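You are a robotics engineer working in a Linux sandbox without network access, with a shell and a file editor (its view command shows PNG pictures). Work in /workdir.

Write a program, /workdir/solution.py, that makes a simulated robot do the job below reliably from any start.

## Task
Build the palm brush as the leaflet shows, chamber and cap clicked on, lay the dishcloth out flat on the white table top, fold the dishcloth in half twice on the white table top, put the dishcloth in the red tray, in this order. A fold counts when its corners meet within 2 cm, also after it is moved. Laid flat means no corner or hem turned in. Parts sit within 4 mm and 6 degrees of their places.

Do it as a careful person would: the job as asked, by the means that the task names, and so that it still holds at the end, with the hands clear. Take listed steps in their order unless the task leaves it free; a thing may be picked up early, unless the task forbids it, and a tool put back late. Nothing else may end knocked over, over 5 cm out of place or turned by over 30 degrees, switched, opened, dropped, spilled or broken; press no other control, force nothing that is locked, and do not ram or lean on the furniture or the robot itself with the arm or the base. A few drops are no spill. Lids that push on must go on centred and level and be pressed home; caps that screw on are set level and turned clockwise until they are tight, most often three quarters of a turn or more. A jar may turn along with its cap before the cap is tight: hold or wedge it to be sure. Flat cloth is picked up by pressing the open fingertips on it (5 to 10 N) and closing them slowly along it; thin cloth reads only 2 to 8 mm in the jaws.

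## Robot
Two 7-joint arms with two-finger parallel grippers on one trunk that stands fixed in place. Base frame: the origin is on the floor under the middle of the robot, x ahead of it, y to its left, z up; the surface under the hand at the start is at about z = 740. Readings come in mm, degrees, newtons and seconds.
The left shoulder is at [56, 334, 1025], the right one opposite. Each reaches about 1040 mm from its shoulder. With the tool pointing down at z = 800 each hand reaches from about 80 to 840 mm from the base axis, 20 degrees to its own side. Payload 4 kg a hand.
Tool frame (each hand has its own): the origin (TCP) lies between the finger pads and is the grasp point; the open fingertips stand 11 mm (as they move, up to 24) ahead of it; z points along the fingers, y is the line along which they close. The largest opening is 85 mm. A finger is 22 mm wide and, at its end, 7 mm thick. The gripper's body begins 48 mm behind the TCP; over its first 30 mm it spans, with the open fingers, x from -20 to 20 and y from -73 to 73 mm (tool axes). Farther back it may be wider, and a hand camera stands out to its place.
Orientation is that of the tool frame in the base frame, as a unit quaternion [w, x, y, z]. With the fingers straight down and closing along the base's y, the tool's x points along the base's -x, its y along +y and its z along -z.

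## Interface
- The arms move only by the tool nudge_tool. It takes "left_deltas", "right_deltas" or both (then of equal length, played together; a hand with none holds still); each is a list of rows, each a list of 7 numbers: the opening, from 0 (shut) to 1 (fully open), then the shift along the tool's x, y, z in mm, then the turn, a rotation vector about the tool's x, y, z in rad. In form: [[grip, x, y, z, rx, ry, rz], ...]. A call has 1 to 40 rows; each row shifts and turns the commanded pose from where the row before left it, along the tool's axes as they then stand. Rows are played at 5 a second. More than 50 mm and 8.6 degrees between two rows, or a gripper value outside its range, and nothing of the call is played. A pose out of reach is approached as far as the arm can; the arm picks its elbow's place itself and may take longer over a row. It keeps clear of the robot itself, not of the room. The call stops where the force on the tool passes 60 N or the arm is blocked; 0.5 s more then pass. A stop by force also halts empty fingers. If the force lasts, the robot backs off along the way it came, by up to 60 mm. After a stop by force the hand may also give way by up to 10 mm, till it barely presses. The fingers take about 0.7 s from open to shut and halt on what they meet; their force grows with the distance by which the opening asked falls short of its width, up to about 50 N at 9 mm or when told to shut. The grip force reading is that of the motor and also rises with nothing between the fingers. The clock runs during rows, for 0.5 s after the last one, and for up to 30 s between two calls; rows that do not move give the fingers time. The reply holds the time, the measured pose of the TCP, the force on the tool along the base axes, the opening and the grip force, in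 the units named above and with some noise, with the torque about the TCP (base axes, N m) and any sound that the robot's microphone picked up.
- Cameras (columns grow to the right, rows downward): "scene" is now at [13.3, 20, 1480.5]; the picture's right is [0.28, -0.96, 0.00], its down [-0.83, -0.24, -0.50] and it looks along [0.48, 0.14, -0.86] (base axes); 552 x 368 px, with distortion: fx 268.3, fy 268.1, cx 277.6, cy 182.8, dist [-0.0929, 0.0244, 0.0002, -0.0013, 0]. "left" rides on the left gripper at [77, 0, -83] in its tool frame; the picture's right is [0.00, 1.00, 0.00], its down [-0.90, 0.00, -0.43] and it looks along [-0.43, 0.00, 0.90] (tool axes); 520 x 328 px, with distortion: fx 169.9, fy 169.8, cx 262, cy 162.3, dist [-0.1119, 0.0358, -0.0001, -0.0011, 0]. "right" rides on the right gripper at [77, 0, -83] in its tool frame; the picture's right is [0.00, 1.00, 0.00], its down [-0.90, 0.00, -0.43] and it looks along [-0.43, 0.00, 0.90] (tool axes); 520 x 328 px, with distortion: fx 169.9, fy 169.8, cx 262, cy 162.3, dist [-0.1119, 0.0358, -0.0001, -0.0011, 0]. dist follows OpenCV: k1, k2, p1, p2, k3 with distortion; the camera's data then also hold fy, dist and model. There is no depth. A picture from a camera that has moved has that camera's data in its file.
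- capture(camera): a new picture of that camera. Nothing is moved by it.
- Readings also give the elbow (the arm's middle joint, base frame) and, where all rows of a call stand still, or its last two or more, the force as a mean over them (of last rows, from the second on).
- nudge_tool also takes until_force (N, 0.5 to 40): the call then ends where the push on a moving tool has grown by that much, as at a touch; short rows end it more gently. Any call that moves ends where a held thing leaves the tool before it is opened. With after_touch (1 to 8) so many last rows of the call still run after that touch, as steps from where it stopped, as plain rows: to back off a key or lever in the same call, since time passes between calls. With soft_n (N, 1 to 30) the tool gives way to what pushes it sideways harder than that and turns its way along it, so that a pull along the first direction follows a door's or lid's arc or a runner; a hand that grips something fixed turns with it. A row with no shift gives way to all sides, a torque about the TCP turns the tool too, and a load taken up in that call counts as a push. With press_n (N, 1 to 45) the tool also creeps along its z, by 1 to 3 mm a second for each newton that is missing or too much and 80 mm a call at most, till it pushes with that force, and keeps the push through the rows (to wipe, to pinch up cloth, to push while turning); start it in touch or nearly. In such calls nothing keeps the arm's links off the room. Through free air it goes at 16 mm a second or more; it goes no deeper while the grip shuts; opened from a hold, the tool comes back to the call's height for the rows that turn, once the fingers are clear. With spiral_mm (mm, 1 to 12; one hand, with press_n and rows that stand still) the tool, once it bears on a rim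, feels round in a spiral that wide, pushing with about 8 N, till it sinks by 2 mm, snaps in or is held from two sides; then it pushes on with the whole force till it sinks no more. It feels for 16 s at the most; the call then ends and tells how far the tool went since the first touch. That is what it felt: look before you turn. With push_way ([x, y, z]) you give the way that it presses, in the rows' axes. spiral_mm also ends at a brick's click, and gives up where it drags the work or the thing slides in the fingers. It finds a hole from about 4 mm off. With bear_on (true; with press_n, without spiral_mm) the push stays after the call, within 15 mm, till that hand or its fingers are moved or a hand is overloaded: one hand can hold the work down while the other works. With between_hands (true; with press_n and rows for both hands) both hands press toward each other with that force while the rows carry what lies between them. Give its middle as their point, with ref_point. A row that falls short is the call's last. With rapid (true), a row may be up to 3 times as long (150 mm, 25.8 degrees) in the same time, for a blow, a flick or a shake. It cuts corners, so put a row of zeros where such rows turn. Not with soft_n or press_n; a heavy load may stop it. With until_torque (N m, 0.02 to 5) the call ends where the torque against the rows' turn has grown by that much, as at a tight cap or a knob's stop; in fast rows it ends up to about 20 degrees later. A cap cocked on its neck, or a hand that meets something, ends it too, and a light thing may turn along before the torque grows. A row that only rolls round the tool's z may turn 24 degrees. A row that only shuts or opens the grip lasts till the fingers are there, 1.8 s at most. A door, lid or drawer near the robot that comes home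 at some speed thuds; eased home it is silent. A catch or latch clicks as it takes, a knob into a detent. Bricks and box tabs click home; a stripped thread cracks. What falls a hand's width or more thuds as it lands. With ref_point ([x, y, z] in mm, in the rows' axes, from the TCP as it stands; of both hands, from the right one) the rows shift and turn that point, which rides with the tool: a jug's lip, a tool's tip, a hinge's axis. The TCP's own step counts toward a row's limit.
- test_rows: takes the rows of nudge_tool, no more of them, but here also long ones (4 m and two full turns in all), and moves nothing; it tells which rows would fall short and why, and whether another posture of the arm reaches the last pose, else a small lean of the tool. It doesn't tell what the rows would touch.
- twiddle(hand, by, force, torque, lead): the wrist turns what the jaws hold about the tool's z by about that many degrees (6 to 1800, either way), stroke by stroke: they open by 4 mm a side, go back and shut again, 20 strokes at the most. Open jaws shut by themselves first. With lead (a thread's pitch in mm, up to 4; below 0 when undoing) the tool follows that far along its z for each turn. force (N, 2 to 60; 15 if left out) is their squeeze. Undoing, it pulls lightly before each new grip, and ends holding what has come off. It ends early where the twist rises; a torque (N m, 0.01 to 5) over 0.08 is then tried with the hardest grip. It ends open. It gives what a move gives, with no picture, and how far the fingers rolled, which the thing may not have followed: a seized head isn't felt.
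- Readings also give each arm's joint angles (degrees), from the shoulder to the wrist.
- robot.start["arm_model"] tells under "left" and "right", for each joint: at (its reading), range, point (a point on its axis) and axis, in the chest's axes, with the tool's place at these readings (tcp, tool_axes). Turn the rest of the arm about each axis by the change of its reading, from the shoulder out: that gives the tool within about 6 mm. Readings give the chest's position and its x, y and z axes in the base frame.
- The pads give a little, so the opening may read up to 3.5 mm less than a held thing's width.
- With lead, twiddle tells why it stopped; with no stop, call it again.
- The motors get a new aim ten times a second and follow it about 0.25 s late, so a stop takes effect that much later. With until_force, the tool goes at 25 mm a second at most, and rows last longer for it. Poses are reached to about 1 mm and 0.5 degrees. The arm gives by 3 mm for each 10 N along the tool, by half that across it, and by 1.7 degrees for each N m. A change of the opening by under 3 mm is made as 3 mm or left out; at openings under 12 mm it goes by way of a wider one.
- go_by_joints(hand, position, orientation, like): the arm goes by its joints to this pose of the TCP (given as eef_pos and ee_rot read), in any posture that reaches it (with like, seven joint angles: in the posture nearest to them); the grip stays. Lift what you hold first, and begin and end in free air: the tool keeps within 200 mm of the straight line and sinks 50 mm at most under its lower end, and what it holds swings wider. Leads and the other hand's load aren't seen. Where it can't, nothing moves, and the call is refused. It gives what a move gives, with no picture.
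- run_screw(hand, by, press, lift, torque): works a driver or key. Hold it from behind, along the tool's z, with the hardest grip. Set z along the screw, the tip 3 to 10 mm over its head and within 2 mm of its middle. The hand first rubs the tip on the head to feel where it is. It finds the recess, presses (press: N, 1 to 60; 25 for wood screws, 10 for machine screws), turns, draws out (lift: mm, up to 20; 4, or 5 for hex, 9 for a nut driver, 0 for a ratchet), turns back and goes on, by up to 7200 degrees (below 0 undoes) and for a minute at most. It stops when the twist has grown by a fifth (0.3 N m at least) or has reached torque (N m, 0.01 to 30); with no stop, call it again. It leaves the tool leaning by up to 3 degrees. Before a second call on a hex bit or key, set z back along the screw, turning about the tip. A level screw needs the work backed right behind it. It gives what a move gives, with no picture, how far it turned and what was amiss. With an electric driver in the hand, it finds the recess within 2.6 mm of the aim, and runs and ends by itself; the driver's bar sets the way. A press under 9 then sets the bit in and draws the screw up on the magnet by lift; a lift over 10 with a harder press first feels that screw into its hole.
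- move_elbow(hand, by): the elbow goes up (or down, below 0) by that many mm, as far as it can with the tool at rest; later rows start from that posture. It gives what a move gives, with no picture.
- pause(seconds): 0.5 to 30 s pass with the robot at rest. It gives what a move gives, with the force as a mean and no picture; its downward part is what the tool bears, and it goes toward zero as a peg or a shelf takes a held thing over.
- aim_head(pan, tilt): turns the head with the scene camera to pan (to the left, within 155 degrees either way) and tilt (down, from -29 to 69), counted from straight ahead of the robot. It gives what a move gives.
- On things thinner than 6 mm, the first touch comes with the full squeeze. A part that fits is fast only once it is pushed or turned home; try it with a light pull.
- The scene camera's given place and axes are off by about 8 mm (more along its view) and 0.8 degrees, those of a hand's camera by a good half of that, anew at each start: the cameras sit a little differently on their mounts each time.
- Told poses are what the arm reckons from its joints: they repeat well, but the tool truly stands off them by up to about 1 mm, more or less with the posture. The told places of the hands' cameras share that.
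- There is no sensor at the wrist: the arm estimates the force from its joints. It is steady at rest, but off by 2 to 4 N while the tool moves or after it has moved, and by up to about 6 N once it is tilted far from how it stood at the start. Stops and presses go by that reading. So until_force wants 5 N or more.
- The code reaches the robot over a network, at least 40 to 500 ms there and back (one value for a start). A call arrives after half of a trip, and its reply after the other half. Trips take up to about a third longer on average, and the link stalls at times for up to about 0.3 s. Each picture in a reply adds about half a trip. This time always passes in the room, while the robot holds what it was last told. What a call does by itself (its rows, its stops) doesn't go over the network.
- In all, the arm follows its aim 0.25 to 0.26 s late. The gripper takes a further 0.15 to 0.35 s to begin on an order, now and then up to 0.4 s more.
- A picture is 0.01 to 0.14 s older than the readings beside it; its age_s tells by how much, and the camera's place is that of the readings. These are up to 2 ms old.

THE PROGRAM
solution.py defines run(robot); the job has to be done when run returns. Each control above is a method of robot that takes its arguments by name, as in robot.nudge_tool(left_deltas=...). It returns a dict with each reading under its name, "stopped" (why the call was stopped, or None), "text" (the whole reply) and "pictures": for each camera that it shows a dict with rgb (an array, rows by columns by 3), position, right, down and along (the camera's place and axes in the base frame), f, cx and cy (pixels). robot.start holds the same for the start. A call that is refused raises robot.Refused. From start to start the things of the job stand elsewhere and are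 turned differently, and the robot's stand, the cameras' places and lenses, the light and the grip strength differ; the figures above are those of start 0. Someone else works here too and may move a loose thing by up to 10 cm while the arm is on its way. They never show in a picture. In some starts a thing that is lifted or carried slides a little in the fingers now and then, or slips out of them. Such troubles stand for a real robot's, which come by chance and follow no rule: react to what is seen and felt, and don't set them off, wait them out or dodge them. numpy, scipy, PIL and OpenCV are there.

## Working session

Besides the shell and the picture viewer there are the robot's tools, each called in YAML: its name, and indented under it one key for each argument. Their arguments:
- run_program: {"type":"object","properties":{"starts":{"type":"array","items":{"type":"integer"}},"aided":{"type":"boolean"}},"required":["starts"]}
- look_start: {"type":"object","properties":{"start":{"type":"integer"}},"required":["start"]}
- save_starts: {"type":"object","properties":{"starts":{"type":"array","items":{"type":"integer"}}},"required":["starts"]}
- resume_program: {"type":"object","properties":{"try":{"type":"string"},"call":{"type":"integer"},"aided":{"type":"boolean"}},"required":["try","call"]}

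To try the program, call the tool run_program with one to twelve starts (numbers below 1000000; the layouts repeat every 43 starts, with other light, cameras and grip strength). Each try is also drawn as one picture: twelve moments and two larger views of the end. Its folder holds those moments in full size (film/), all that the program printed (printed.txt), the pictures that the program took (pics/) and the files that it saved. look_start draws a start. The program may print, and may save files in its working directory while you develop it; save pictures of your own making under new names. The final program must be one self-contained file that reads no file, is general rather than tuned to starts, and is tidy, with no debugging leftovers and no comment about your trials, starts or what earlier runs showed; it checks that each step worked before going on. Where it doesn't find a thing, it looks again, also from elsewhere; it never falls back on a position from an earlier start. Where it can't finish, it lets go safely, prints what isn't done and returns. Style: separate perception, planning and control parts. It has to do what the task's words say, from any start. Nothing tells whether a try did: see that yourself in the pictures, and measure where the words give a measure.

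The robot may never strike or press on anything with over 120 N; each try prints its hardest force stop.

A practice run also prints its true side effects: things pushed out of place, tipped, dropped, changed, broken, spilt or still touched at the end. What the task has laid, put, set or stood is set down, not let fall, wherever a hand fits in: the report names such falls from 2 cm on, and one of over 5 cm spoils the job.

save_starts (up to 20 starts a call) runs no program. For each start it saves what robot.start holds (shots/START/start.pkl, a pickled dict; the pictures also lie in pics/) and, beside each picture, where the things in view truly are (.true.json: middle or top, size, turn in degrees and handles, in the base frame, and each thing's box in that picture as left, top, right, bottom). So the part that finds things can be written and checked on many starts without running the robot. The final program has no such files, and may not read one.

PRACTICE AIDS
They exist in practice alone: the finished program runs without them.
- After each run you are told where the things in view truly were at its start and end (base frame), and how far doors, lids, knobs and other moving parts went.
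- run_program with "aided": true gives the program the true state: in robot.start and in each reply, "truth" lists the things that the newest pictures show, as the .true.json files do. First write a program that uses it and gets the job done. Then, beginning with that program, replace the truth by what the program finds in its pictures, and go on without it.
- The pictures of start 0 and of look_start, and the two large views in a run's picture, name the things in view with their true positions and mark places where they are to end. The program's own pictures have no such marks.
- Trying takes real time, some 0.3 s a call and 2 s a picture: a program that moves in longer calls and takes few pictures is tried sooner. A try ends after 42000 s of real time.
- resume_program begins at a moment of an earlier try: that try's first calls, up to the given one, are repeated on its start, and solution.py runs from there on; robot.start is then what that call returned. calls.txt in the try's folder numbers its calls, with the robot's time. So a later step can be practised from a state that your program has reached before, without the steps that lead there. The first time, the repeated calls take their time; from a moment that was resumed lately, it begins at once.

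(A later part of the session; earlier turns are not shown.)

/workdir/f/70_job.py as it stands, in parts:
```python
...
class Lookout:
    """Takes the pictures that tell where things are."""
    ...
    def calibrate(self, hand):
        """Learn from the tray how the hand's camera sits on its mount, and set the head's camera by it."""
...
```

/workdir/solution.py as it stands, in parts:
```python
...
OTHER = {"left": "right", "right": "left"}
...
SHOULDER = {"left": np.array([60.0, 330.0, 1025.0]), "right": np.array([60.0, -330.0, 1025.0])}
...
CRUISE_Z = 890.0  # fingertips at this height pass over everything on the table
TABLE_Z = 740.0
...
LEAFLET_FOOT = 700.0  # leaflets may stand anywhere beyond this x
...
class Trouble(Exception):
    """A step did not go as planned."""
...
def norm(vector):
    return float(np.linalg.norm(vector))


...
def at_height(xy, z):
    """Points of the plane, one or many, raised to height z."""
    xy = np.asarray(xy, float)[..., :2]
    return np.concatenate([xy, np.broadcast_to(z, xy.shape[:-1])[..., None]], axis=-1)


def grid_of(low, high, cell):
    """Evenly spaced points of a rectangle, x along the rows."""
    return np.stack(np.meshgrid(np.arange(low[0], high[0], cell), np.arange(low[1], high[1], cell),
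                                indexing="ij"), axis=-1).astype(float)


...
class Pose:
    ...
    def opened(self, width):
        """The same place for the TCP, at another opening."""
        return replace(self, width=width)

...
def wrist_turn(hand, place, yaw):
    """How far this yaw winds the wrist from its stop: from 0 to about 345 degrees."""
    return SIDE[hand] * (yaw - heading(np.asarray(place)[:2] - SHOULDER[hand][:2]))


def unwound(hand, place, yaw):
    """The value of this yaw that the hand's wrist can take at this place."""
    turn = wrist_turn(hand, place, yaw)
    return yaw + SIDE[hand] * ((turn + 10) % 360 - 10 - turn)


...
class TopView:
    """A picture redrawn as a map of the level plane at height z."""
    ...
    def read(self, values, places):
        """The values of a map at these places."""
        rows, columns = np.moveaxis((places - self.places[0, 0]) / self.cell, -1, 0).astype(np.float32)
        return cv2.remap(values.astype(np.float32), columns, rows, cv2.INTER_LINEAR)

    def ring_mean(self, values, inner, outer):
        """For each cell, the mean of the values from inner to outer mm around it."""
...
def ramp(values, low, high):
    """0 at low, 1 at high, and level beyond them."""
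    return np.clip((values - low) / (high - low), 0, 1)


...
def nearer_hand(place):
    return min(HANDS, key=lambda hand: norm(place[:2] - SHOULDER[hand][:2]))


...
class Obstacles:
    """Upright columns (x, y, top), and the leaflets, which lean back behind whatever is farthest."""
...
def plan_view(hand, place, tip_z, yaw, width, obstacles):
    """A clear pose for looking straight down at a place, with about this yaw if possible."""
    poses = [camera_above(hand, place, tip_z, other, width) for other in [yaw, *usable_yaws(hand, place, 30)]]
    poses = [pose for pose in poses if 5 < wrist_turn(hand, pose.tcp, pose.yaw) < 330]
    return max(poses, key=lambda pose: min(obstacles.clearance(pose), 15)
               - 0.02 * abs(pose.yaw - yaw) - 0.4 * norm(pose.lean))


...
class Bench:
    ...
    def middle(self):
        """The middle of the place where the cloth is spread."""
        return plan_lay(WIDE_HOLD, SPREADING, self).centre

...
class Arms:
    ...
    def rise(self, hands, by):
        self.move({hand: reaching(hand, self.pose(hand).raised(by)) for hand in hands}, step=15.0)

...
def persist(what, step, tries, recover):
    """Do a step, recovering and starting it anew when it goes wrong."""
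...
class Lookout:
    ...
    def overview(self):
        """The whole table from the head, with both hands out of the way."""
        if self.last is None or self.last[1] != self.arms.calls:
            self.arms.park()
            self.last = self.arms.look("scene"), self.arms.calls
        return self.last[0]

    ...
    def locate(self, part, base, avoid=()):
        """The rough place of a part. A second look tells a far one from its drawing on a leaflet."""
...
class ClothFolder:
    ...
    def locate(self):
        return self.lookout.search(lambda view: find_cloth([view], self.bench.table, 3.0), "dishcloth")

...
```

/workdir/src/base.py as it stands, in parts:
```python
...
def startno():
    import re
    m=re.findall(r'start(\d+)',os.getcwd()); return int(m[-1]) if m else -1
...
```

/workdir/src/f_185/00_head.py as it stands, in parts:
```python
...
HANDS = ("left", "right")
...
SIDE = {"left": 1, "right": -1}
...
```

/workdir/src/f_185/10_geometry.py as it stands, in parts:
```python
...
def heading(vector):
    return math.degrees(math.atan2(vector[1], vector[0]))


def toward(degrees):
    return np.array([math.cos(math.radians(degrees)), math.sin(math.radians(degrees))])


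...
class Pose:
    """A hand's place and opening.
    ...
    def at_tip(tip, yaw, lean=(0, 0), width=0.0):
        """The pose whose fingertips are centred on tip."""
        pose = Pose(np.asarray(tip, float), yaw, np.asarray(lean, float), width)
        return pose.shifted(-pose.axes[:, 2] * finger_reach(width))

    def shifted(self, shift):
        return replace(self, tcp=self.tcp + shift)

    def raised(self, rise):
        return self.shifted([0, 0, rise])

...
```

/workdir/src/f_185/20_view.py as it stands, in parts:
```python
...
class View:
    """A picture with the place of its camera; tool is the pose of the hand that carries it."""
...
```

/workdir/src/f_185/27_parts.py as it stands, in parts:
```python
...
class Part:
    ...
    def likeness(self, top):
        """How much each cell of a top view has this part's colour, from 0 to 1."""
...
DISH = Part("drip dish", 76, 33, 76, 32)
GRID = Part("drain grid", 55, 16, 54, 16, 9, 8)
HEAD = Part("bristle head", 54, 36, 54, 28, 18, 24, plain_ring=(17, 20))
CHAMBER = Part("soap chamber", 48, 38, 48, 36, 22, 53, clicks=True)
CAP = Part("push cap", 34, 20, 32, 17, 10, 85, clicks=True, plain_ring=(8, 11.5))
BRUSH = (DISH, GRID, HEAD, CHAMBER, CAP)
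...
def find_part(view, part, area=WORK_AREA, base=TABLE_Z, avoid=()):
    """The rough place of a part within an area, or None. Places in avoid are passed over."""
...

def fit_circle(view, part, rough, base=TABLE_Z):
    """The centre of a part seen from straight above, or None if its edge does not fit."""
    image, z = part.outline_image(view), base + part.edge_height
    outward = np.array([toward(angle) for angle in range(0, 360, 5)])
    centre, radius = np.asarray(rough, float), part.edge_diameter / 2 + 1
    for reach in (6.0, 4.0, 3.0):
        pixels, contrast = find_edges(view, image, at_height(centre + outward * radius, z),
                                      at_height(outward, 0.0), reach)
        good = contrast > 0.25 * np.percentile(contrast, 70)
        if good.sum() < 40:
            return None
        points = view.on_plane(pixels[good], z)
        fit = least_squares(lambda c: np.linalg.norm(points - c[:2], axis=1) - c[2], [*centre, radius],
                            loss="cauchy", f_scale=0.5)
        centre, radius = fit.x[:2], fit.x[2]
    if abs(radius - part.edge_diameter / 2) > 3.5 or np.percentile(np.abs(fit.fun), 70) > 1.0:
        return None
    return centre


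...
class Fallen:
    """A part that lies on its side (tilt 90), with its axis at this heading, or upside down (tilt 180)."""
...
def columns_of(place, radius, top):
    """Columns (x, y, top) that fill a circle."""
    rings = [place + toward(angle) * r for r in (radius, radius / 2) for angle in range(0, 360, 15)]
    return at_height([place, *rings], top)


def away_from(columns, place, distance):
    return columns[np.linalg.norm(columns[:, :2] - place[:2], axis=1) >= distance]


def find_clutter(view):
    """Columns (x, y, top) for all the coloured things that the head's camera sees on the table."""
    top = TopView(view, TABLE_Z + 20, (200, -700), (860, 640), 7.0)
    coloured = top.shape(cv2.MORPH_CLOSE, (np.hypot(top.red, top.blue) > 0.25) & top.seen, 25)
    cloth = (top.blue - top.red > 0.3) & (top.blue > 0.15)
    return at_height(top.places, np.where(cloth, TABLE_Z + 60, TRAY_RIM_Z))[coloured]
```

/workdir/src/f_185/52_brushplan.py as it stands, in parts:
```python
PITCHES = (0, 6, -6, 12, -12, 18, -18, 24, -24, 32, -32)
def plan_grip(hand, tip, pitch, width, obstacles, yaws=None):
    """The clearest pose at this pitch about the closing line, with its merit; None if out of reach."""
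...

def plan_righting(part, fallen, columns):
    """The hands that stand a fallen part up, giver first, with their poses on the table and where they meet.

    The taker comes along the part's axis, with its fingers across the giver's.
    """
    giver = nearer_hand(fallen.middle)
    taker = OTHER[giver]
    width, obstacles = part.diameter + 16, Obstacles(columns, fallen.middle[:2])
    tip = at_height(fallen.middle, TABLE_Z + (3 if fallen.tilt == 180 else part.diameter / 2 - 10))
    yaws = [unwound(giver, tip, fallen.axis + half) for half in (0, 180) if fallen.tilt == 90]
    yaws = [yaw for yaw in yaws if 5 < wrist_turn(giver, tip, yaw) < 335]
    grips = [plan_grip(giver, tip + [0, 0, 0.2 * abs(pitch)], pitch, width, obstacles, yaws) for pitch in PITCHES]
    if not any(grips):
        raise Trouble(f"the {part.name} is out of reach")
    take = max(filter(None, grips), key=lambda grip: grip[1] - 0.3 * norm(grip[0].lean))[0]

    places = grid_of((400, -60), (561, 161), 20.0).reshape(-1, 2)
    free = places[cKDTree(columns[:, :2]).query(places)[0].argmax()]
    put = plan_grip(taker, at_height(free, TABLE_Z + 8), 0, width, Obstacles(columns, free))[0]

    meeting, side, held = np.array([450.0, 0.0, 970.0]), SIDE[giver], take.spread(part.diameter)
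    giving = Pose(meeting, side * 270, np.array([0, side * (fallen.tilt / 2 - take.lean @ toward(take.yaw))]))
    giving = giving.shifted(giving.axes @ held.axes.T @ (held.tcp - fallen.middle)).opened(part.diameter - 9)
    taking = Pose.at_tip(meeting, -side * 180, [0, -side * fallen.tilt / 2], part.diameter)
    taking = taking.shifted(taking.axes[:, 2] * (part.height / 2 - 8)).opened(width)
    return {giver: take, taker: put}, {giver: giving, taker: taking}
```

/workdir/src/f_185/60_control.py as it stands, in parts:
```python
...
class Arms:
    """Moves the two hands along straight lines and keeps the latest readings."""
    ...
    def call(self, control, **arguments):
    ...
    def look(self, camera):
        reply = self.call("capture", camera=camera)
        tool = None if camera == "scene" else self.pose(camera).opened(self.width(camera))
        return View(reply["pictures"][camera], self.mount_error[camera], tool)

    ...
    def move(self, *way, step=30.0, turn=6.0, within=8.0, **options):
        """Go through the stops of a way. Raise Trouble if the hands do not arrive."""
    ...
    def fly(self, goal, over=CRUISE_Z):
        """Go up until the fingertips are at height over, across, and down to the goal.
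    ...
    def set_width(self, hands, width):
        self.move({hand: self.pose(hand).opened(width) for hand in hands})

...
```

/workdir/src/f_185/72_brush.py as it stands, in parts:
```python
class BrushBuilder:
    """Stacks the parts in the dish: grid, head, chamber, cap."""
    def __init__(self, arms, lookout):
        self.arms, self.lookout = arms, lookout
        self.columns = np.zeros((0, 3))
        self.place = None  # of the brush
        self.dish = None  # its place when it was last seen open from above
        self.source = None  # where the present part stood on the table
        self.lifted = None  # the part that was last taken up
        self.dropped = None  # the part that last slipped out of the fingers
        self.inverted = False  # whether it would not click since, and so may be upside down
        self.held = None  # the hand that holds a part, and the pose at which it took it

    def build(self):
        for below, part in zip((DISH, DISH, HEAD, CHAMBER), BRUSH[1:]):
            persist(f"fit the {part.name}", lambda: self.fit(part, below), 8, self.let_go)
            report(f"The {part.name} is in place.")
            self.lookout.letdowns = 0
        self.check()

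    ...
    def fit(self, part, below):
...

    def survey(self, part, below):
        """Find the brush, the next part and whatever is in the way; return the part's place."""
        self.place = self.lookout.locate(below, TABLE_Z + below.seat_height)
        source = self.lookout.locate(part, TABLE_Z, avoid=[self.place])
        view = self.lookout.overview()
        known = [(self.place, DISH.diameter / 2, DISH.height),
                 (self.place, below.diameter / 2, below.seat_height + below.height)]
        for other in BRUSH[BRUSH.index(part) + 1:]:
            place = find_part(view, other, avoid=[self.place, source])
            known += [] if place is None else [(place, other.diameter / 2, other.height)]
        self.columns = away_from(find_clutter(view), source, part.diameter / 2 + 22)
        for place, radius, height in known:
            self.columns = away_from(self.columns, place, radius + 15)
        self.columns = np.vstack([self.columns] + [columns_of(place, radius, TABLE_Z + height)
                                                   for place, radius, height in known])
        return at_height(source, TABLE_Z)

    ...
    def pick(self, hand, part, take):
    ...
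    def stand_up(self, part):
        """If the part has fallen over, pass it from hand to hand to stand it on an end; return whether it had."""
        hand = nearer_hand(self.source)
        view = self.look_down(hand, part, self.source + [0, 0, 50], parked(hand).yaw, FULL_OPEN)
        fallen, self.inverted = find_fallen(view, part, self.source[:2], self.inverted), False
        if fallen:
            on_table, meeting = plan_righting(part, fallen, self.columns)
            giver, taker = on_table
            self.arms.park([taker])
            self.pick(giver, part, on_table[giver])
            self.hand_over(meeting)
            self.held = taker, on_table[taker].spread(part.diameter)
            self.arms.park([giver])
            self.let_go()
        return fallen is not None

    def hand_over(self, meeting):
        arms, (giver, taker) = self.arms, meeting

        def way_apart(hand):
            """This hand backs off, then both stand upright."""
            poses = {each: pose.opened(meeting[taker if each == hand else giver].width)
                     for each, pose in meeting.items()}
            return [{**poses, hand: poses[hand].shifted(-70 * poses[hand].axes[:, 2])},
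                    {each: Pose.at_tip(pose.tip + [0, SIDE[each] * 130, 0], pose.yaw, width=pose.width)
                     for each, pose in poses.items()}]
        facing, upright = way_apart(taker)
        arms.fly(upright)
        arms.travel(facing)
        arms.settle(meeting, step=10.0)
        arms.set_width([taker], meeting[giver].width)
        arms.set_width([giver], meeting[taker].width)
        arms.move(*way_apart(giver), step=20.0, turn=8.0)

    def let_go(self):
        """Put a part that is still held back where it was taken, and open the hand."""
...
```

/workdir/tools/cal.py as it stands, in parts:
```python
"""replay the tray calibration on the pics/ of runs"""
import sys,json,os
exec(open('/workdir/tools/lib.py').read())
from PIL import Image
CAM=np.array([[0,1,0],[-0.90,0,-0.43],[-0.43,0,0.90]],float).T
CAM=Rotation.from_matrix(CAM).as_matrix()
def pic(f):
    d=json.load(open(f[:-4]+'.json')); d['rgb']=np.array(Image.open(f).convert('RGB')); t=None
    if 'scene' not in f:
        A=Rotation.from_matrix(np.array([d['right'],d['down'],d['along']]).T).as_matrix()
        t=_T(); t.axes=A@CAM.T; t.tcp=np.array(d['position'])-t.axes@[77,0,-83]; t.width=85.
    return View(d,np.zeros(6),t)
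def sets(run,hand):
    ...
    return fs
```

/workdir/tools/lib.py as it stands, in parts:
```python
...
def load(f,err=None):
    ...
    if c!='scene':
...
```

View /workdir/v/a.png

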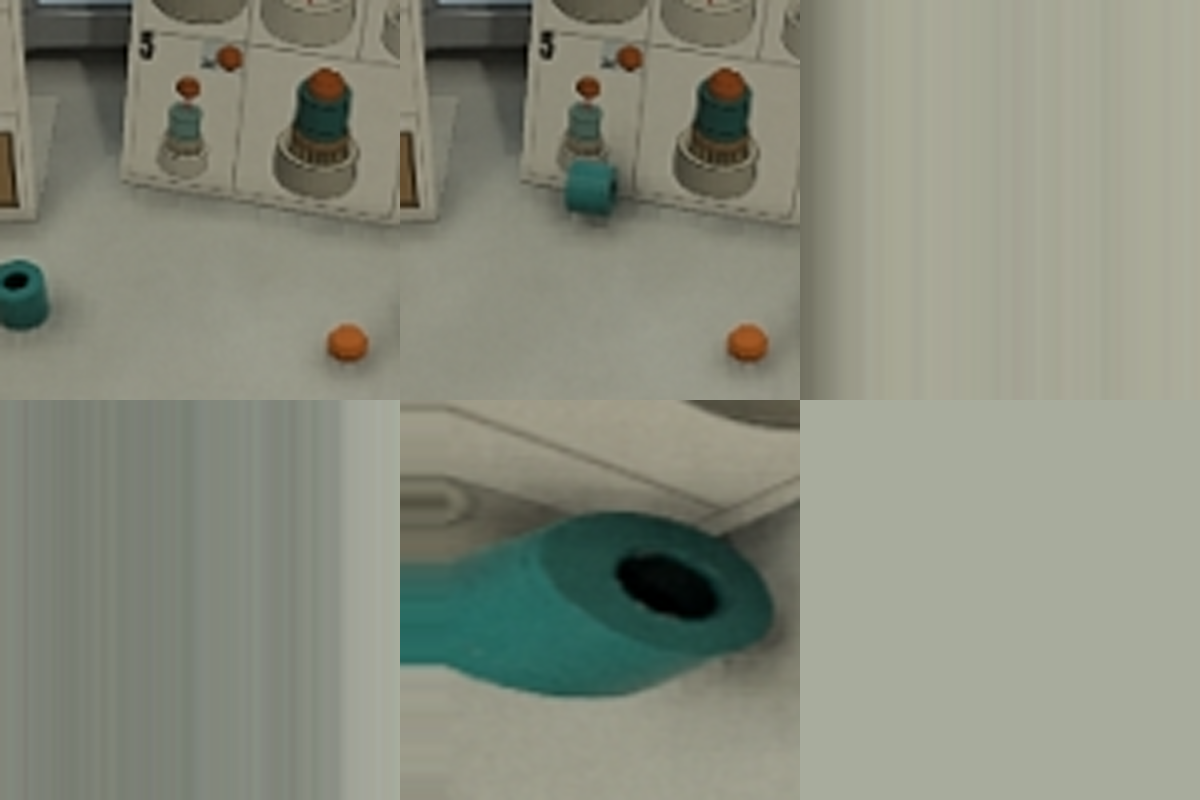

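```bash
cd /workdir && cat tools/ed.py; python - <<'P'
def sub(p,a,b):
    s=open(p).read(); assert s.count(a)==1,(p,a,s.count(a)); open(p,'w').write(s.replace(a,b))
sub('f/27_parts.py','''def fit_circle(view, part, rough, base=TABLE_Z):''','''def find_stray(view, before, part):
    """Where a part's colour has appeared since an earlier picture from the same place, or None."""
    now, then = (TopView(each, TABLE_Z + part.diameter / 2, (200, -640), (980, 640), 2.5) for each in (view, before))
    changed = ramp(np.linalg.norm(now.tints - then.tints, axis=-1), 0.15, 0.3)
    scores = now.ring_mean(part.likeness(now) * changed, 0, part.diameter / 2)
    best = np.unravel_index(scores.argmax(), scores.shape)
    return now.places[best] if scores[best] > 0.45 else None


def fit_circle(view, part, rough, base=TABLE_Z):''')
s=open('f/52_brushplan.py').read()
i=s.index('def plan_righting'); j=s.index('    meeting, side, held =')
s=s[:i]+'''def plan_lifting(hand, part, fallen, columns, by_ends=False):
    """The pose that takes a fallen part across its axis, or by its ends."""
    width, obstacles = part.height + 24 if by_ends else part.diameter + 16, Obstacles(columns, fallen.middle[:2])
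    tip = at_height(fallen.middle, TABLE_Z + (3 if fallen.tilt == 180 else part.diameter / 2 - 10))
    yaws = [unwound(hand, tip, fallen.axis + 90 * by_ends + half) for half in (0, 180) if fallen.tilt == 90]
    yaws = [yaw for yaw in yaws if 5 < wrist_turn(hand, tip, yaw) < 335]
    grips = [plan_grip(hand, tip + [0, 0, 0.2 * abs(pitch)], pitch, width, obstacles, yaws)
             for pitch in (*PITCHES, 40, -40)]
    if not any(grips):
        raise Trouble(f"the {part.name} is out of reach")
    return max(filter(None, grips), key=lambda grip: grip[1] - 0.3 * norm(grip[0].lean))[0]


def plan_setting(hand, tip_height, width, columns):
    """The upright pose that sets a part down where the table is clearest."""
    places = grid_of((400, -100), (641, 201), 20.0).reshape(-1, 2)
    places = places[np.linalg.norm(places - SHOULDER[hand][:2], axis=1) < 700]
    free = places[cKDTree(columns[:, :2]).query(places)[0].argmax()]
    return plan_grip(hand, at_height(free, TABLE_Z + tip_height), 0, width, Obstacles(columns, free))[0]


def hemmed_in(part, fallen, columns):
    """Whether a part may have rolled up against something, which leaves no room for a finger there."""
    crowded = len(away_from(columns, fallen.middle, part.diameter / 2 + 32)) < len(columns)
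    return fallen.tilt == 90 and (crowded or fallen.middle[0] > LEAFLET_FOOT)


def plan_righting(part, fallen, columns):
    """The hands that stand a fallen part up, giver first, with their poses on the table and where they meet.

    The taker comes along the part's axis, with its fingers across the giver's.
    """
    giver = nearer_hand(fallen.middle)
    taker = OTHER[giver]
    take = plan_lifting(giver, part, fallen, columns)
    put = plan_setting(taker, 8, take.width, columns)
'''+s[j:].replace('.opened(width)','.opened(take.width)')
open('f/52_brushplan.py','w').write(s)
p='f/72_brush.py'
sub(p,'''        self.held = None  # the hand''','''        self.freed = False  # whether it has just been brought out to the open table
        self.before = None  # the overview before the present part was touched
        self.held = None  # the hand''')
sub(p,'''            persist(f"fit the {part.name}", lambda: self.fit(part, below), 8, self.let_go)''','''            self.before = self.lookout.overview()
            persist(f"fit the {part.name}", lambda: self.fit(part, below), 10, self.let_go)''')
sub(p,'''        source = self.lookout.locate(part, TABLE_Z, avoid=[self.place])
''','''        source = self.find(part)
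''')
sub(p,'''    def survey(self, part, below):''','''    def find(self, part):
        """The rough place of a loose part, even one that has rolled in among other things."""
        try:
            return self.lookout.locate(part, TABLE_Z, avoid=[self.place])
        except Trouble:
            place = find_stray(self.lookout.overview(), self.before, part)
            if place is None or norm(place - self.place) < DISH.diameter / 2:
                raise
            return place

    def survey(self, part, below):''')
sub(p,'''        """If the part has fallen over, pass it from hand to hand to stand it on an end; return whether it had."""''','''        """If the part has fallen over, free it or else pass it from hand to hand onto an end; return whether it had."""''')
sub(p,'''        if fallen:
            on_table, meeting''','''        self.freed = fallen is not None and not self.freed and hemmed_in(part, fallen, self.columns)
        if self.freed:
            self.free(hand, part, fallen)
        elif fallen:
            on_table, meeting''')
sub(p,'''    def hand_over(self, meeting):''','''    def free(self, hand, part, fallen):
        """Take a lying part by its ends and lay it on the open table."""
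        take = plan_lifting(hand, part, fallen, self.columns, by_ends=True)
        self.pick(hand, replace(part, diameter=part.height), take)
        self.held = hand, plan_setting(hand, part.diameter / 2 - 8, part.height, self.columns)
        self.arms.rise([hand], CRUISE_Z - take.tip[2])
        self.let_go()

    def hand_over(self, meeting):''')
P
./mk; awk 'length>120' solution.py; python - <<'P'
exec(open('/workdir/tools/cal.py').read())
d='/workdir/runs/186_start1088/pics/'
b=pic(d+'084_scene.png')
for n in ('108','127','146','058'):
    v=pic(d+n+'_scene.png'); print(n,[find_stray(v,b,p) for p in BRUSH[1:]])
v=pic(d+'108_scene.png'); print(find_part(v,CAP))
src=np.array([881.,65]); cols=away_from(find_clutter(v),src,46)
f=Fallen(np.array([881,65,764.]),90,76)
print(hemmed_in(CHAMBER,f,cols)); t=plan_lifting('left',CHAMBER,f,cols,True); print(t,t.tip)
print(plan_setting('left',16,38,cols),plan_setting('right',8,64,cols))
p=plan_view('left',src,843,150,85,Obstacles(cols,src)); print(p,p.tip)
P
cat d/ib.py
```

```text
def sub(f,a,b,n=1):
    f='/workdir/'+f; s=open(f).read(); assert a in s,(f,a); open(f,'w').write(s.replace(a,b,n))
def between(f,a,b,new):
    """replace from the start of a up to (not including) b"""
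    f='/workdir/'+f; s=open(f).read(); i=s.index(a); j=s.index(b,i+1) if b else len(s); open(f,'w').write(s[:i]+new+s[j:])
108 [None, None, array([892.5,  75. ]), None]
127 [None, None, array([892.5,  75. ]), None]
146 [None, None, array([892.5,  75. ]), None]
058 [array([ 755., -160.]), array([645. ,  37.5]), None, None]
[707.5 -65. ]
True
Pose(tcp=array([871.62,  67.34, 775.87]), yaw=166.0, lean=array([-31.05,   7.74]), width=62) [881.   65.  760.4]
Pose(tcp=array([640.  , 140.  , 778.55]), yaw=131.86191784440268, lean=array([-0.,  0.]), width=38) Pose(tcp=array([640.  ,  60.  , 765.74]), yaw=-116.08256946302964, lean=array([-0., -0.]), width=64)
Pose(tcp=array([847.57,  93.51, 853.04]), yaw=150, lean=array([-20.11,   6.04]), width=85) [851.26  92.41 843.  ]
# fault injection for the brush: every part is dropped once over the brush, a little off centre
import random
random.seed(startno()); HITB=set()
_sd=BrushBuilder.set_down
def _set(s,hand,part,below,offset):
    A=s.arms; pd=A.press_down
    def drop(h,*a):
        del A.press_down; HITB.add(part.name); off=toward(random.uniform(0,360))*random.uniform(1.5,4.5)
        A.move({h:A.pose(h).shifted(at_height(off,0.))}); w=A.asked_width[h]
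        A.set_width([h],part.diameter+14); A.rise([h],30); A.set_width([h],w); A.look(h); A.look('scene')
        t=TRUTH[part.name]; log(f"INJECT {part.name[-4:]} {norm(off):.1f} z{t['centre'][2]-740-part.seat_height-part.height/2:+.0f} t{t.get('tilt')}")
    if part.name not in HITB: A.press_down=drop
    try: _sd(s,hand,part,below,offset)
    finally: vars(A).pop('press_down',None)
BrushBuilder.set_down=_set
def _stop(s): raise Done()
_w=_stop
```

run_program:
  starts: [1088]

```text
start 1088: the program ran to its end; ended at 687 s after 334 calls; force stops 0; side effects: none; picture: runs/187_start1088/film.png
truly, at the start (base frame, mm): drip dish middle [736.0, -165.0, 756.0], turned 85.0 degrees; drain grid middle [721.0, 28.0, 748.0], turned -14.0 degrees; bristle head middle [638.0, 33.0, 758.0], turned 93.0 degrees; soap chamber middle [749.0, 211.0, 759.0], turned -101.0 degrees; push cap middle [698.0, -70.0, 750.0], turned -26.0 degrees; dishcloth middle [665.0, -376.0, 759.0], its own corners [[644.0, -335.0, 741.0], [617.0, -421.0, 741.0], [729.0, -464.0, 741.0], [750.0, -276.0, 741.0]], 28% lying open; white table top top [710.0, 50.0, 740.0], turned 90.0 degrees; set tray top [439.0, 23.0, 744.0], turned -93.0 degrees; rose soap middle [470.0, 215.0, 749.0], turned -95.0 degrees; red tray middle [439.0, 23.0, 754.0], turned -93.0 degrees; sandal soap middle [555.0, 215.0, 749.0], turned -81.0 degrees; sampler box right front ear middle [432.0, 314.0, 741.0], turned to -0.0 degrees (shut 90.0, open 0.0); sampler box right side middle [522.0, 314.0, 741.0], turned to -0.0 degrees (shut 90.0, open 0.0); sampler box right back ear middle [611.0, 314.0, 741.0], turned to 0.0 degrees (shut 90.0, open 0.0); sampler box front wall middle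 [433.0, 420.0, 741.0], turned to -0.0 degrees (shut 90.0, open 0.0); sampler box wall top middle [405.0, 420.0, 741.0], turned to -0.0 degrees (shut 90.0, open 0.0)
truly, at the end (base frame, mm): drip dish middle [737.0, -166.0, 756.0], turned 85.0 degrees; bristle head middle [735.0, -167.0, 782.0], turned 76.0 degrees; soap chamber middle [735.0, -167.0, 812.0], turned -126.0 degrees; push cap middle [735.0, -167.0, 835.0], turned -34.0 degrees; dishcloth middle [440.0, 12.0, 748.0], its own corners [[504.0, 87.0, 749.0], [512.0, 80.0, 745.0], [512.0, 79.0, 747.0], [504.0, 88.0, 746.0]], 26% lying open; white table top top [710.0, 50.0, 740.0], turned 90.0 degrees; set tray top [439.0, 23.0, 744.0], turned -93.0 degrees; lemon soap middle [430.0, 625.0, 749.0], turned -102.0 degrees; sampler box left front ear middle [432.0, 526.0, 741.0], turned to -0.0 degrees (shut 90.0, open 0.0); neem soap middle [515.0, 625.0, 749.0], turned -88.0 degrees; sampler box left side middle [522.0, 526.0, 741.0], turned to -0.0 degrees (shut 90.0, open 0.0); sampler box inner wall middle [377.0, 420.0, 741.0], turned to -0.0 degrees (shut 90.0, open 0.0); sampler box wall top middle [405.0, 420.0, 741.0], turned to -0.0 degrees (shut 90.0, open 0.0); sampler box front wall middle [433.0, 420.0, 741.0], turned to -0.0 degrees (shut 90.0, open 0.0); pumice middle [600.0, 625.0, 749.0], turned -74.0 degrees; sampler box middle [522.0, 420.0, 741.0], turned -90.0 degrees
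truly, parts that move: sampler box right front ear turns from 90 (shut) to 0 (open) degrees: -0 at the start, -0 to -0 on the way, -0 at the end; sampler box right side turns from 90 (shut) to 0 (open) degrees: -0 at the start, -0 to -0 on the way, -0 at the end; sampler box right back ear turns from 90 (shut) to 0 (open) degrees: 0 at the start, 0 to 0 on the way, 0 at the end; sampler box front wall turns from 90 (shut) to 0 (open) degrees: -0 at the start, -0 to -0 on the way, -0 at the end; sampler box wall top turns from 90 (shut) to 0 (open) degrees: -0 at the start, -0 to -0 on the way, -0 at the end; sampler box left front ear turns from 90 (shut) to 0 (open) degrees: -0 at the start, -0 to -0 on the way, -0 at the end; sampler box left side turns from 90 (shut) to 0 (open) degrees: -0 at the start, -0 to -0 on the way, -0 at the end; sampler box inner wall turns from 90 (shut) to 0 (open) degrees: -0 at the start, -0 to -0 on the way, -0 at the end
fit the drain grid: the drain grid slipped out of the fingers
The drain grid is in place.
The bristle head is in place.
The soap chamber is in place.
The push cap is in place.
check the brush: the brush stood 2.3 mm off the middle
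The job is done.
```

```bash
cd /workdir; cat d/common.py; echo -----; cat d/fl.py; echo -----; cat d/brush.py; echo ----; cat d/fv.py | head -40
```

```text
import pickle, os, re
np.set_printoptions(precision=1,suppress=True,linewidth=200)
def startno(): return int(re.findall(r'start(\d+)',os.getcwd())[-1])
def runno(): return int(re.findall(r'(\d+)_start\d+',os.getcwd())[-1])
TRUTH={}; DEV={}
def note_truth(r):
    t=r.get('truth')
    if t is None: return
    if isinstance(t,dict) and 'things' in t: t=t['things']
    for x in t: TRUTH[x['name']]=x
class Spy:
    """dev wrapper: records truth and pictures"""
    def __init__(s,robot):
        s.r=robot; s.start=robot.start; s.Refused=robot.Refused; s.last=dict(robot.start); s.n=0; s.calls=0; note_truth(robot.start); DEV['spy']=s
    def __getattr__(s,k):
        f=getattr(s.r,k)
        def g(**kw):
            r=f(**kw); note_truth(r); s.calls+=1
            if k=='capture':
                c=kw['camera']; s.n+=1
                pic=dict(r['pictures'][c]); pic['rgb']=np.asarray(pic['rgb'],np.uint8)
                pickle.dump({'cam':c,'pic':pic,'truth':dict(TRUTH),'err':DEV['arms'].mount_error[c].copy(),'read':{a:b for a,b in s.last.items() if a not in('pictures','truth','arm_model')}},open(f'v{s.n:03d}_{c}.pkl','wb'))
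            elif k!='test_rows':
                j=lambda:[round(x) for x in s.last[kw['hand']+'_joint angles']]
                if k in('go_by_joints','move_elbow'): a=j()
                s.last.update(r)
                if k in('go_by_joints','move_elbow'): log(f"  by joints {k[0]} {kw['hand'][0]} {a}>{j()}".replace(', ',','))
                x=[x[:150] for x in r['text'].split('\n') if 'reach' in x or 'meet' in x or ('stopped' in x) or 'heard' in x]
                if x and k!='move_elbow': log('  ! '+str(x))
            return r
        return g
def log(text):
    s=DEV['spy']; line=f"{s.last['time']:.0f} c{s.calls} v{s.n} {text}"
    with open('log.txt','a') as f: f.write(line+'\n')
def report(text): log(text)
_init=Arms.__init__
def _i(s,r): DEV['arms']=s; _init(s,r)
Arms.__init__=_i
-----
def snap(tag):
    A=DEV['arms']; A.look('right'); c=cc(); t=A.pose('right').tip
    DEV['tr']+=f" {tag}{(c[DEV['far']].mean(0)-DEV['c0'])[:2].round().astype(int).tolist()}".replace(', ',',')
def _fold_again(s,cloth):
    c=cc(); DEV['far']=np.argsort(-c[:,0])[:2]; DEV['c0']=c[DEV['far']].mean(0); DEV['tr']=''
    folded=s.take_near_end(cloth)
    if folded:
        target=folded.fold_target(); s.folds,s.expected=2,target.ahead(-60).middle
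        for k,stop in enumerate(folded.hold().flipping(target)):
            s.arms.move(stop,step=15.0 if k<len(FLIP)-1 else 8.0,turn=8.0); snap(k)
        c=cc(); near=[k for k in range(4) if k not in DEV['far']]; log(f"  down {(c[near]-c[DEV['far']].mean(0)).round().astype(int).tolist()}")
        s.hands.put_down(target,ON_TABLE); snap('out'); log('  bottom'+DEV['tr'])
_fold_again.__name__='fold_again'; ClothFolder.fold_again=_fold_again
def run(robot):
    F=resumed(robot,SRC); F.folds=FOLDS; F.lengths=LENGTHS; globals().update(VAR[(runno()-BASE)%len(VAR)])
    try: F.finish()
    except Done: log('stopped')
    except Trouble as t: log(f'trouble {t}')
-----
def tr(n): t=TRUTH.get(n); return t and (t['centre'],t['tilt'])
_m=BrushBuilder.measure
def _measure(s,hand,part,*a,**k):
    c=_m(s,hand,part,*a,**k); p=s.arms.pose(hand); t=TRUTH.get(part.name)
    log(f"    {hand} {part.name} err {c-t['centre'][:2] if t else c} fit {np.array(fit_circle.info)} lean {norm(p.lean):.0f}"); return c
BrushBuilder.measure=_measure
_p=BrushBuilder.pick
def _pick(s,hand,part,take):
    log(f"    pick lean {norm(take.lean):.0f} turn {wrist_turn(hand,take.tcp,take.yaw):.0f} clear {Obstacles(s.columns,take.tip[:2]).clearance(take):.0f}"); _p(s,hand,part,take)
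BrushBuilder.pick=_pick
def run(robot):
    robot=Spy(robot); A=Arms(robot); L=Lookout(A)
    for h in HANDS: persist('calibrate',lambda:L.calibrate(h),3,A.park)
    log(str(A.mount_error))
    try: BrushBuilder(A,L).build()
    except Trouble as t: log(f'FAILED {t}')
    L.overview(); log(str([tr(p.name) for p in BRUSH]))
----
def offs(tag,line):
    c=cc(); o=np.argsort(c[:,2]); d=c[o]-c[o[0]]; ax=np.array([-toward(line+90),toward(line)])
    sp=np.linalg.norm(c[:,None]-c,axis=-1).max()
    log(f"  {tag} spread {sp:.0f} "+' '.join(f"c{k}({e[0]:.0f},{e[1]:.0f},z{z-740:.0f})" for k,e,z in zip(o,d[:,:2]@ax.T,c[o,2])))
def shear(tag,hold,pic=True):
    A=DEV['arms']
    if pic: A.look('right')
    c=cc(); p=DEV['pairs']; m=A.pose('right').tip
    def reach(k): return norm((c[k]-m)) 
    DEV['sh']=DEV.get('sh','')+f" {tag}[w{A.width('right'):.1f} "+','.join(f"{reach(i)-reach(o):.0f}" for i,o in p)+']'
def fold_v(s,cloth,v):
    arms,hands=s.arms,s.hands
    hold=hold_across(cloth.frame(s.line),CLOSE_HOLD,v.get('ins',(12,16)))
    DEV['pairs']=v.get('pairs',((0,3),(1,2)))
    spine,hems=hold.pinches(TABLE_Z+8,0,40.0).values(); w0,w1=v['w0'],v['w1']
    s.approach({"left":spine,"right":hems.spread(w0)},cloth); shear('0',hold,False)
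    hands.pinch({"left":spine},10); arms.rise(["left"],v.get('lift',20)); shear('lift',hold)
    hands.gather({"right":hems.spread(w0)},v.get('f',8),w1); shear('gather',hold)
    if w1>5:
        up=hems.spread(w1).tip_at(TABLE_Z+v['z']); hands.clamp({"right":up})
    hands.shut(['right']); shear('clamp',hold)
    if arms.width('left')<2.55:
        arms.set_width(['left'],30); hands.clamp({'left':spine.spread(30).raised(2)})
    hands.shut(HANDS); rel('held')
    _ld=hands.lay_down
    def ld(lay): shear('hang',hold); log('  shear'+DEV['sh']); hands.lay_down=_ld; _ld(lay)
    hands.lay_down=ld
    lay=plan_lay(hold,SECOND_FOLD,s.bench)
    if 'end' in v:
        lay=replace(lay,stroke=replace(SECOND_FOLD,down=SECOND_FOLD.down+(v['end'],),opening=v.get('open',26),away=((v['end'][0],60,v['end'][2]),)))
    DEV['lay']=lay
    s.lay(hold,lay,2,1.0)
def carry_v(s,cloth,v):
    arms,hands=s.arms,s.hands
    if v['k']=='same':
        lay=DEV['lay']; e=lay.stroke.down[-1]; hold=lay._hold_at(e[0]+v.get('fw',0))
        P=hold.poses(TABLE_Z+v['z'],e[2],v['w0']); s.approach(P,cloth); hands.clamp(P)
        hands.shut(HANDS); arms.look('left'); rel('held'); offs('held',s.line)
        return s.lay(hold,plan_into_tray(hold,s.bench.tray),2,1.0)
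    fr=cloth.frame(s.line); way=unit(fr.corners[2]-fr.corners[3]); fw=left_of(way)
```

```bash
cd /workdir
cat > d/lg.py <<'P'
def tr(p): t=TRUTH.get(p.name); return t and f"{np.round(t['centre']).astype(int).tolist()} t{t.get('tilt')}"
_ff=find_fallen
def find_fallen(view,part,rough,inv):
    f=_ff(view,part,rough,inv); log(f"  fallen {rough.round()} -> {f and (f.middle.round(),f.tilt,f.axis and int(f.axis))} true {tr(part)}"); return f
_fs=find_stray
def find_stray(v,b,part):
    f=_fs(v,b,part); log(f"  stray {f} true {tr(part)}"); return f
_fr=BrushBuilder.free
def _free(s,hand,part,fallen):
    try: _fr(s,hand,part,fallen)
    finally: log(f"  freed w{s.arms.width(hand):.1f}")
BrushBuilder.free=_free
def dump(): print(open('log.txt').read()[-2600:])
P
cat > d/st.py <<'P'
import json
from PIL import Image
def run(robot):
    robot=Spy(robot); A=Arms(robot); L=Lookout(A)
    for h in HANDS: persist('calibrate',lambda:L.calibrate(h),3,A.park)
    B=BrushBuilder(A,L); f='/workdir/runs/186_start1088/pics/084_scene.'
    d=json.load(open(f+'json')); d['rgb']=np.array(Image.open(f+'png').convert('RGB'))
    B.before=View(d,A.mount_error['scene']); B.place=np.array([736.,-165]); B.lifted=B.dropped=CHAMBER
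    B.columns=columns_of(B.place,38,800)
    try: persist('fit',lambda:B.fit(CHAMBER,HEAD),6,B.let_go)
    except Trouble as t: log(f'FAILED {t}')
    L.overview(); log(str([tr(p) for p in BRUSH])); dump()
P
./mk lg st
```

```text
(no output)
```

resume_program:
  try: "186_start1088"
  call: 88
  aided: true

```text
start 1088: the program ran to its end; ended at 622 s after 219 calls; force stops 0; side effects: none; picture: runs/188_start1088/film.png
truly, at the start (base frame, mm): drip dish middle [736.0, -165.0, 756.0], turned 85.0 degrees; drain grid middle [721.0, 28.0, 748.0], turned -14.0 degrees; bristle head middle [638.0, 33.0, 758.0], turned 93.0 degrees; soap chamber middle [749.0, 211.0, 759.0], turned -101.0 degrees; push cap middle [698.0, -70.0, 750.0], turned -26.0 degrees; dishcloth middle [665.0, -376.0, 759.0], its own corners [[644.0, -335.0, 741.0], [617.0, -421.0, 741.0], [729.0, -464.0, 741.0], [750.0, -276.0, 741.0]], 28% lying open; white table top top [710.0, 50.0, 740.0], turned 90.0 degrees; set tray top [439.0, 23.0, 744.0], turned -93.0 degrees; rose soap middle [470.0, 215.0, 749.0], turned -95.0 degrees; red tray middle [439.0, 23.0, 754.0], turned -93.0 degrees; sandal soap middle [555.0, 215.0, 749.0], turned -81.0 degrees; sampler box right front ear middle [432.0, 314.0, 741.0], turned to -0.0 degrees (shut 90.0, open 0.0); sampler box right side middle [522.0, 314.0, 741.0], turned to -0.0 degrees (shut 90.0, open 0.0); sampler box right back ear middle [611.0, 314.0, 741.0], turned to 0.0 degrees (shut 90.0, open 0.0); sampler box front wall middle [433.0, 420.0, 741.0], turned to -0.0 degrees (shut 90.0, open 0.0); sampler box wall top middle [405.0, 420.0, 741.0], turned to -0.0 degrees (shut 90.0, open 0.0)
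truly, at the end (base frame, mm): drip dish middle [740.0, -167.0, 756.0], turned 85.0 degrees; bristle head middle [741.0, -168.0, 782.0], turned 73.0 degrees; soap chamber middle [741.0, -168.0, 812.0], turned -154.0 degrees; push cap middle [698.0, -70.0, 750.0], turned -26.0 degrees; dishcloth middle [665.0, -376.0, 759.0], its own corners [[644.0, -335.0, 741.0], [617.0, -421.0, 741.0], [729.0, -464.0, 741.0], [750.0, -276.0, 741.0]], 28% lying open; white table top top [710.0, 50.0, 740.0], turned 90.0 degrees; set tray top [439.0, 23.0, 744.0], turned -93.0 degrees; lemon soap middle [430.0, 625.0, 749.0], turned -102.0 degrees; sampler box left front ear middle [432.0, 526.0, 741.0], turned to -0.0 degrees (shut 90.0, open 0.0); neem soap middle [515.0, 625.0, 749.0], turned -88.0 degrees; sampler box left side middle [522.0, 526.0, 741.0], turned to -0.0 degrees (shut 90.0, open 0.0); sampler box inner wall middle [377.0, 420.0, 741.0], turned to -0.0 degrees (shut 90.0, open 0.0); sampler box wall top middle [405.0, 420.0, 741.0], turned to -0.0 degrees (shut 90.0, open 0.0); sampler box front wall middle [433.0, 420.0, 741.0], turned to -0.0 degrees (shut 90.0, open 0.0); pumice middle [600.0, 625.0, 749.0], turned -74.0 degrees; sampler box middle [522.0, 420.0, 741.0], turned -90.0 degrees
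truly, parts that move: sampler box right front ear turns from 90 (shut) to 0 (open) degrees: -0 at the start, -0 to -0 on the way, -0 at the end; sampler box right side turns from 90 (shut) to 0 (open) degrees: -0 at the start, -0 to -0 on the way, -0 at the end; sampler box right back ear turns from 90 (shut) to 0 (open) degrees: 0 at the start, 0 to 0 on the way, 0 at the end; sampler box front wall turns from 90 (shut) to 0 (open) degrees: -0 at the start, -0 to -0 on the way, -0 at the end; sampler box wall top turns from 90 (shut) to 0 (open) degrees: -0 at the start, -0 to -0 on the way, -0 at the end; sampler box left front ear turns from 90 (shut) to 0 (open) degrees: -0 at the start, -0 to -0 on the way, -0 at the end; sampler box left side turns from 90 (shut) to 0 (open) degrees: -0 at the start, -0 to -0 on the way, -0 at the end; sampler box inner wall turns from 90 (shut) to 0 (open) degrees: -0 at the start, -0 to -0 on the way, -0 at the end
216 c24 v11   by joints m r [-81,32,-69,86,29,83,42]>[-63,20,-33,87,11,77,59]
235 c33 v15   by joints m l [-78,28,-60,86,23,80,47]>[-51,18,-15,87,4,76,65]
255 c43 v19   stray [880.  70.] true [881, 65, 764] t90
260 c45 v20   fallen [880.  70.] -> (array([881.,  65., 764.]), 90, 76) true [881, 65, 764] t90
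282 c56 v20   freed w54.3
282 c56 v20 fit: the soap chamber had fallen over
299 c63 v23   fallen [650.  50.] -> (array([647.,  47., 764.]), 90, 36) true [646, 49, 764] t90
343 c80 v23 fit: the soap chamber had fallen over
362 c87 v26   fallen [642.  60.] -> None true [640, 60, 759] t180
412 c114 v28   ! ['stopped in row 3 (right hand): the arm was blocked; the commanded pose is now the measured one']
413 c115 v28   ! ['stopped in row 1 (right hand): the held thing left the tool; the commanded pose is now the measured one']
431 c125 v28   ! ['stopped in row 3 (right hand): the arm was blocked; the commanded pose is now the measured one']
432 c126 v28   ! ['stopped in row 1 (right hand): the held thing left the tool; the commanded pose is now the measured one']
452 c137 v28   ! ['stopped in row 3 (right hand): the arm was blocked; the commanded pose is now the measured one']
455 c139 v28 fit: the soap chamber did not click
500 c161 v33   fallen [645.  62.] -> (array([643.,  62., 759.]), 180, None) true [643, 62, 759] t180
536 c175 v33   by joints m l [-79,29,-63,86,26,81,45]>[-64,20,-35,86,12,77,58]
547 c179 v33 fit: the soap chamber had fallen over
572 c190 v38   fallen [640.  62.] -> None true [638, 61, 759] t0
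614 c213 v40   ! ['heard: snap']
622 c219 v42 ['[740, -167, 756] t0', '[740, -167, 756] t0', '[741, -168, 782] t0', '[741, -168, 812] t0', '[698, -70, 750] t0']
```

```bash
cd /workdir
cat > d/rw.py <<'P'
# fault injection: each of head, chamber, cap is laid on its side once and set rolling
import random
random.seed(startno()); HITB=set()
_sd=BrushBuilder.set_down
def _set(s,hand,part,below,offset):
    A=s.arms
    if part is not GRID and part.name not in HITB:
        HITB.add(part.name); w=A.asked_width[hand]
        at=plan_setting(hand,0,w,s.columns).tip[:2]
        b=heading(at-SHOULDER[hand][:2]); yaw=b+SIDE[hand]*180
        P=Pose.at_tip(at_height(at,TABLE_Z+50),yaw,toward(yaw)*62,part.diameter).opened(w)
        A.rise([hand],100); A.fly({hand:P.raised(100)}); A.move({hand:P},step=15.)
        v=at_height(toward(b+random.choice((90,-90)))*random.uniform(25,50),0.)
        A.move({hand:P.opened(part.diameter+30).shifted(v*.2)},{hand:P.opened(part.diameter+30).shifted(v)},step=12.)
        A.move({hand:P.opened(part.diameter+30).raised(120)}); A.set_width([hand],w); A.call('pause',seconds=6)
        A.look('scene'); log(f"INJECT {part.name} at {at.round()} -> {tr(part)}")
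    _sd(s,hand,part,below,offset)
BrushBuilder.set_down=_set
def dump(): print(''.join(l[:130].rstrip()+'\n' for l in open('log.txt') if 'by joints' not in l and "! [" not in l)[-3000:])
def run(robot):
    robot=Spy(robot); A=Arms(robot); L=Lookout(A)
    for h in HANDS: persist('calibrate',lambda:L.calibrate(h),3,A.park)
    try: BrushBuilder(A,L).build()
    except Trouble as t: log(f'FAILED {t}')
    L.overview(); log(str([tr(p) for p in BRUSH[2:]])); dump()
P
./mk lg rw; grep -n -A22 "^class Pose" f/10_geometry.py; grep -n -A8 "def at_tip\|def opened\|def spread" f/10_geometry.py
```

```text
54:class Pose:
55-    """A hand's place and opening.
56-
57-    The hand is turned by yaw about the vertical (not wrapped, since the wrist cannot spin
58-    freely; at 0 its camera is on the robot's side), then its wrist leans along the
59-    horizontal vector lean, whose length is the angle.
60-    """
61-
62-    tcp: np.ndarray
63-    yaw: float
64-    lean: np.ndarray = field(default_factory=lambda: np.zeros(2))
65-    width: float = 0.0
66-
67-    @cached_property
68-    def axes(self):
69-        return turning([*left_of(self.lean), 0]) @ turning([0, 0, self.yaw]) @ POINTING_DOWN
70-
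71-    @property
72-    def tip(self):
73-        return self.tcp + self.axes[:, 2] * finger_reach(self.width)
74-
75-    @property
76-    def wrist(self):
80:    def at_tip(tip, yaw, lean=(0, 0), width=0.0):
81-        """The pose whose fingertips are centred on tip."""
82-        pose = Pose(np.asarray(tip, float), yaw, np.asarray(lean, float), width)
83-        return pose.shifted(-pose.axes[:, 2] * finger_reach(width))
84-
85-    def shifted(self, shift):
86-        return replace(self, tcp=self.tcp + shift)
87-
88-    def raised(self, rise):
--
94:    def opened(self, width):
95-        """The same place for the TCP, at another opening."""
96-        return replace(self, width=width)
97-
98:    def spread(self, width):
99-        """The same place for the fingertips, at another opening."""
100-        return Pose.at_tip(self.tip, self.yaw, self.lean, width)
101-
102-    def blend(self, other, share):
103-        def mix(a, b):
104-            return a + (b - a) * share
105-        return Pose(mix(self.tcp, other.tcp), mix(self.yaw, other.yaw),
106-                    mix(self.lean, other.lean), mix(self.width, other.width))
```

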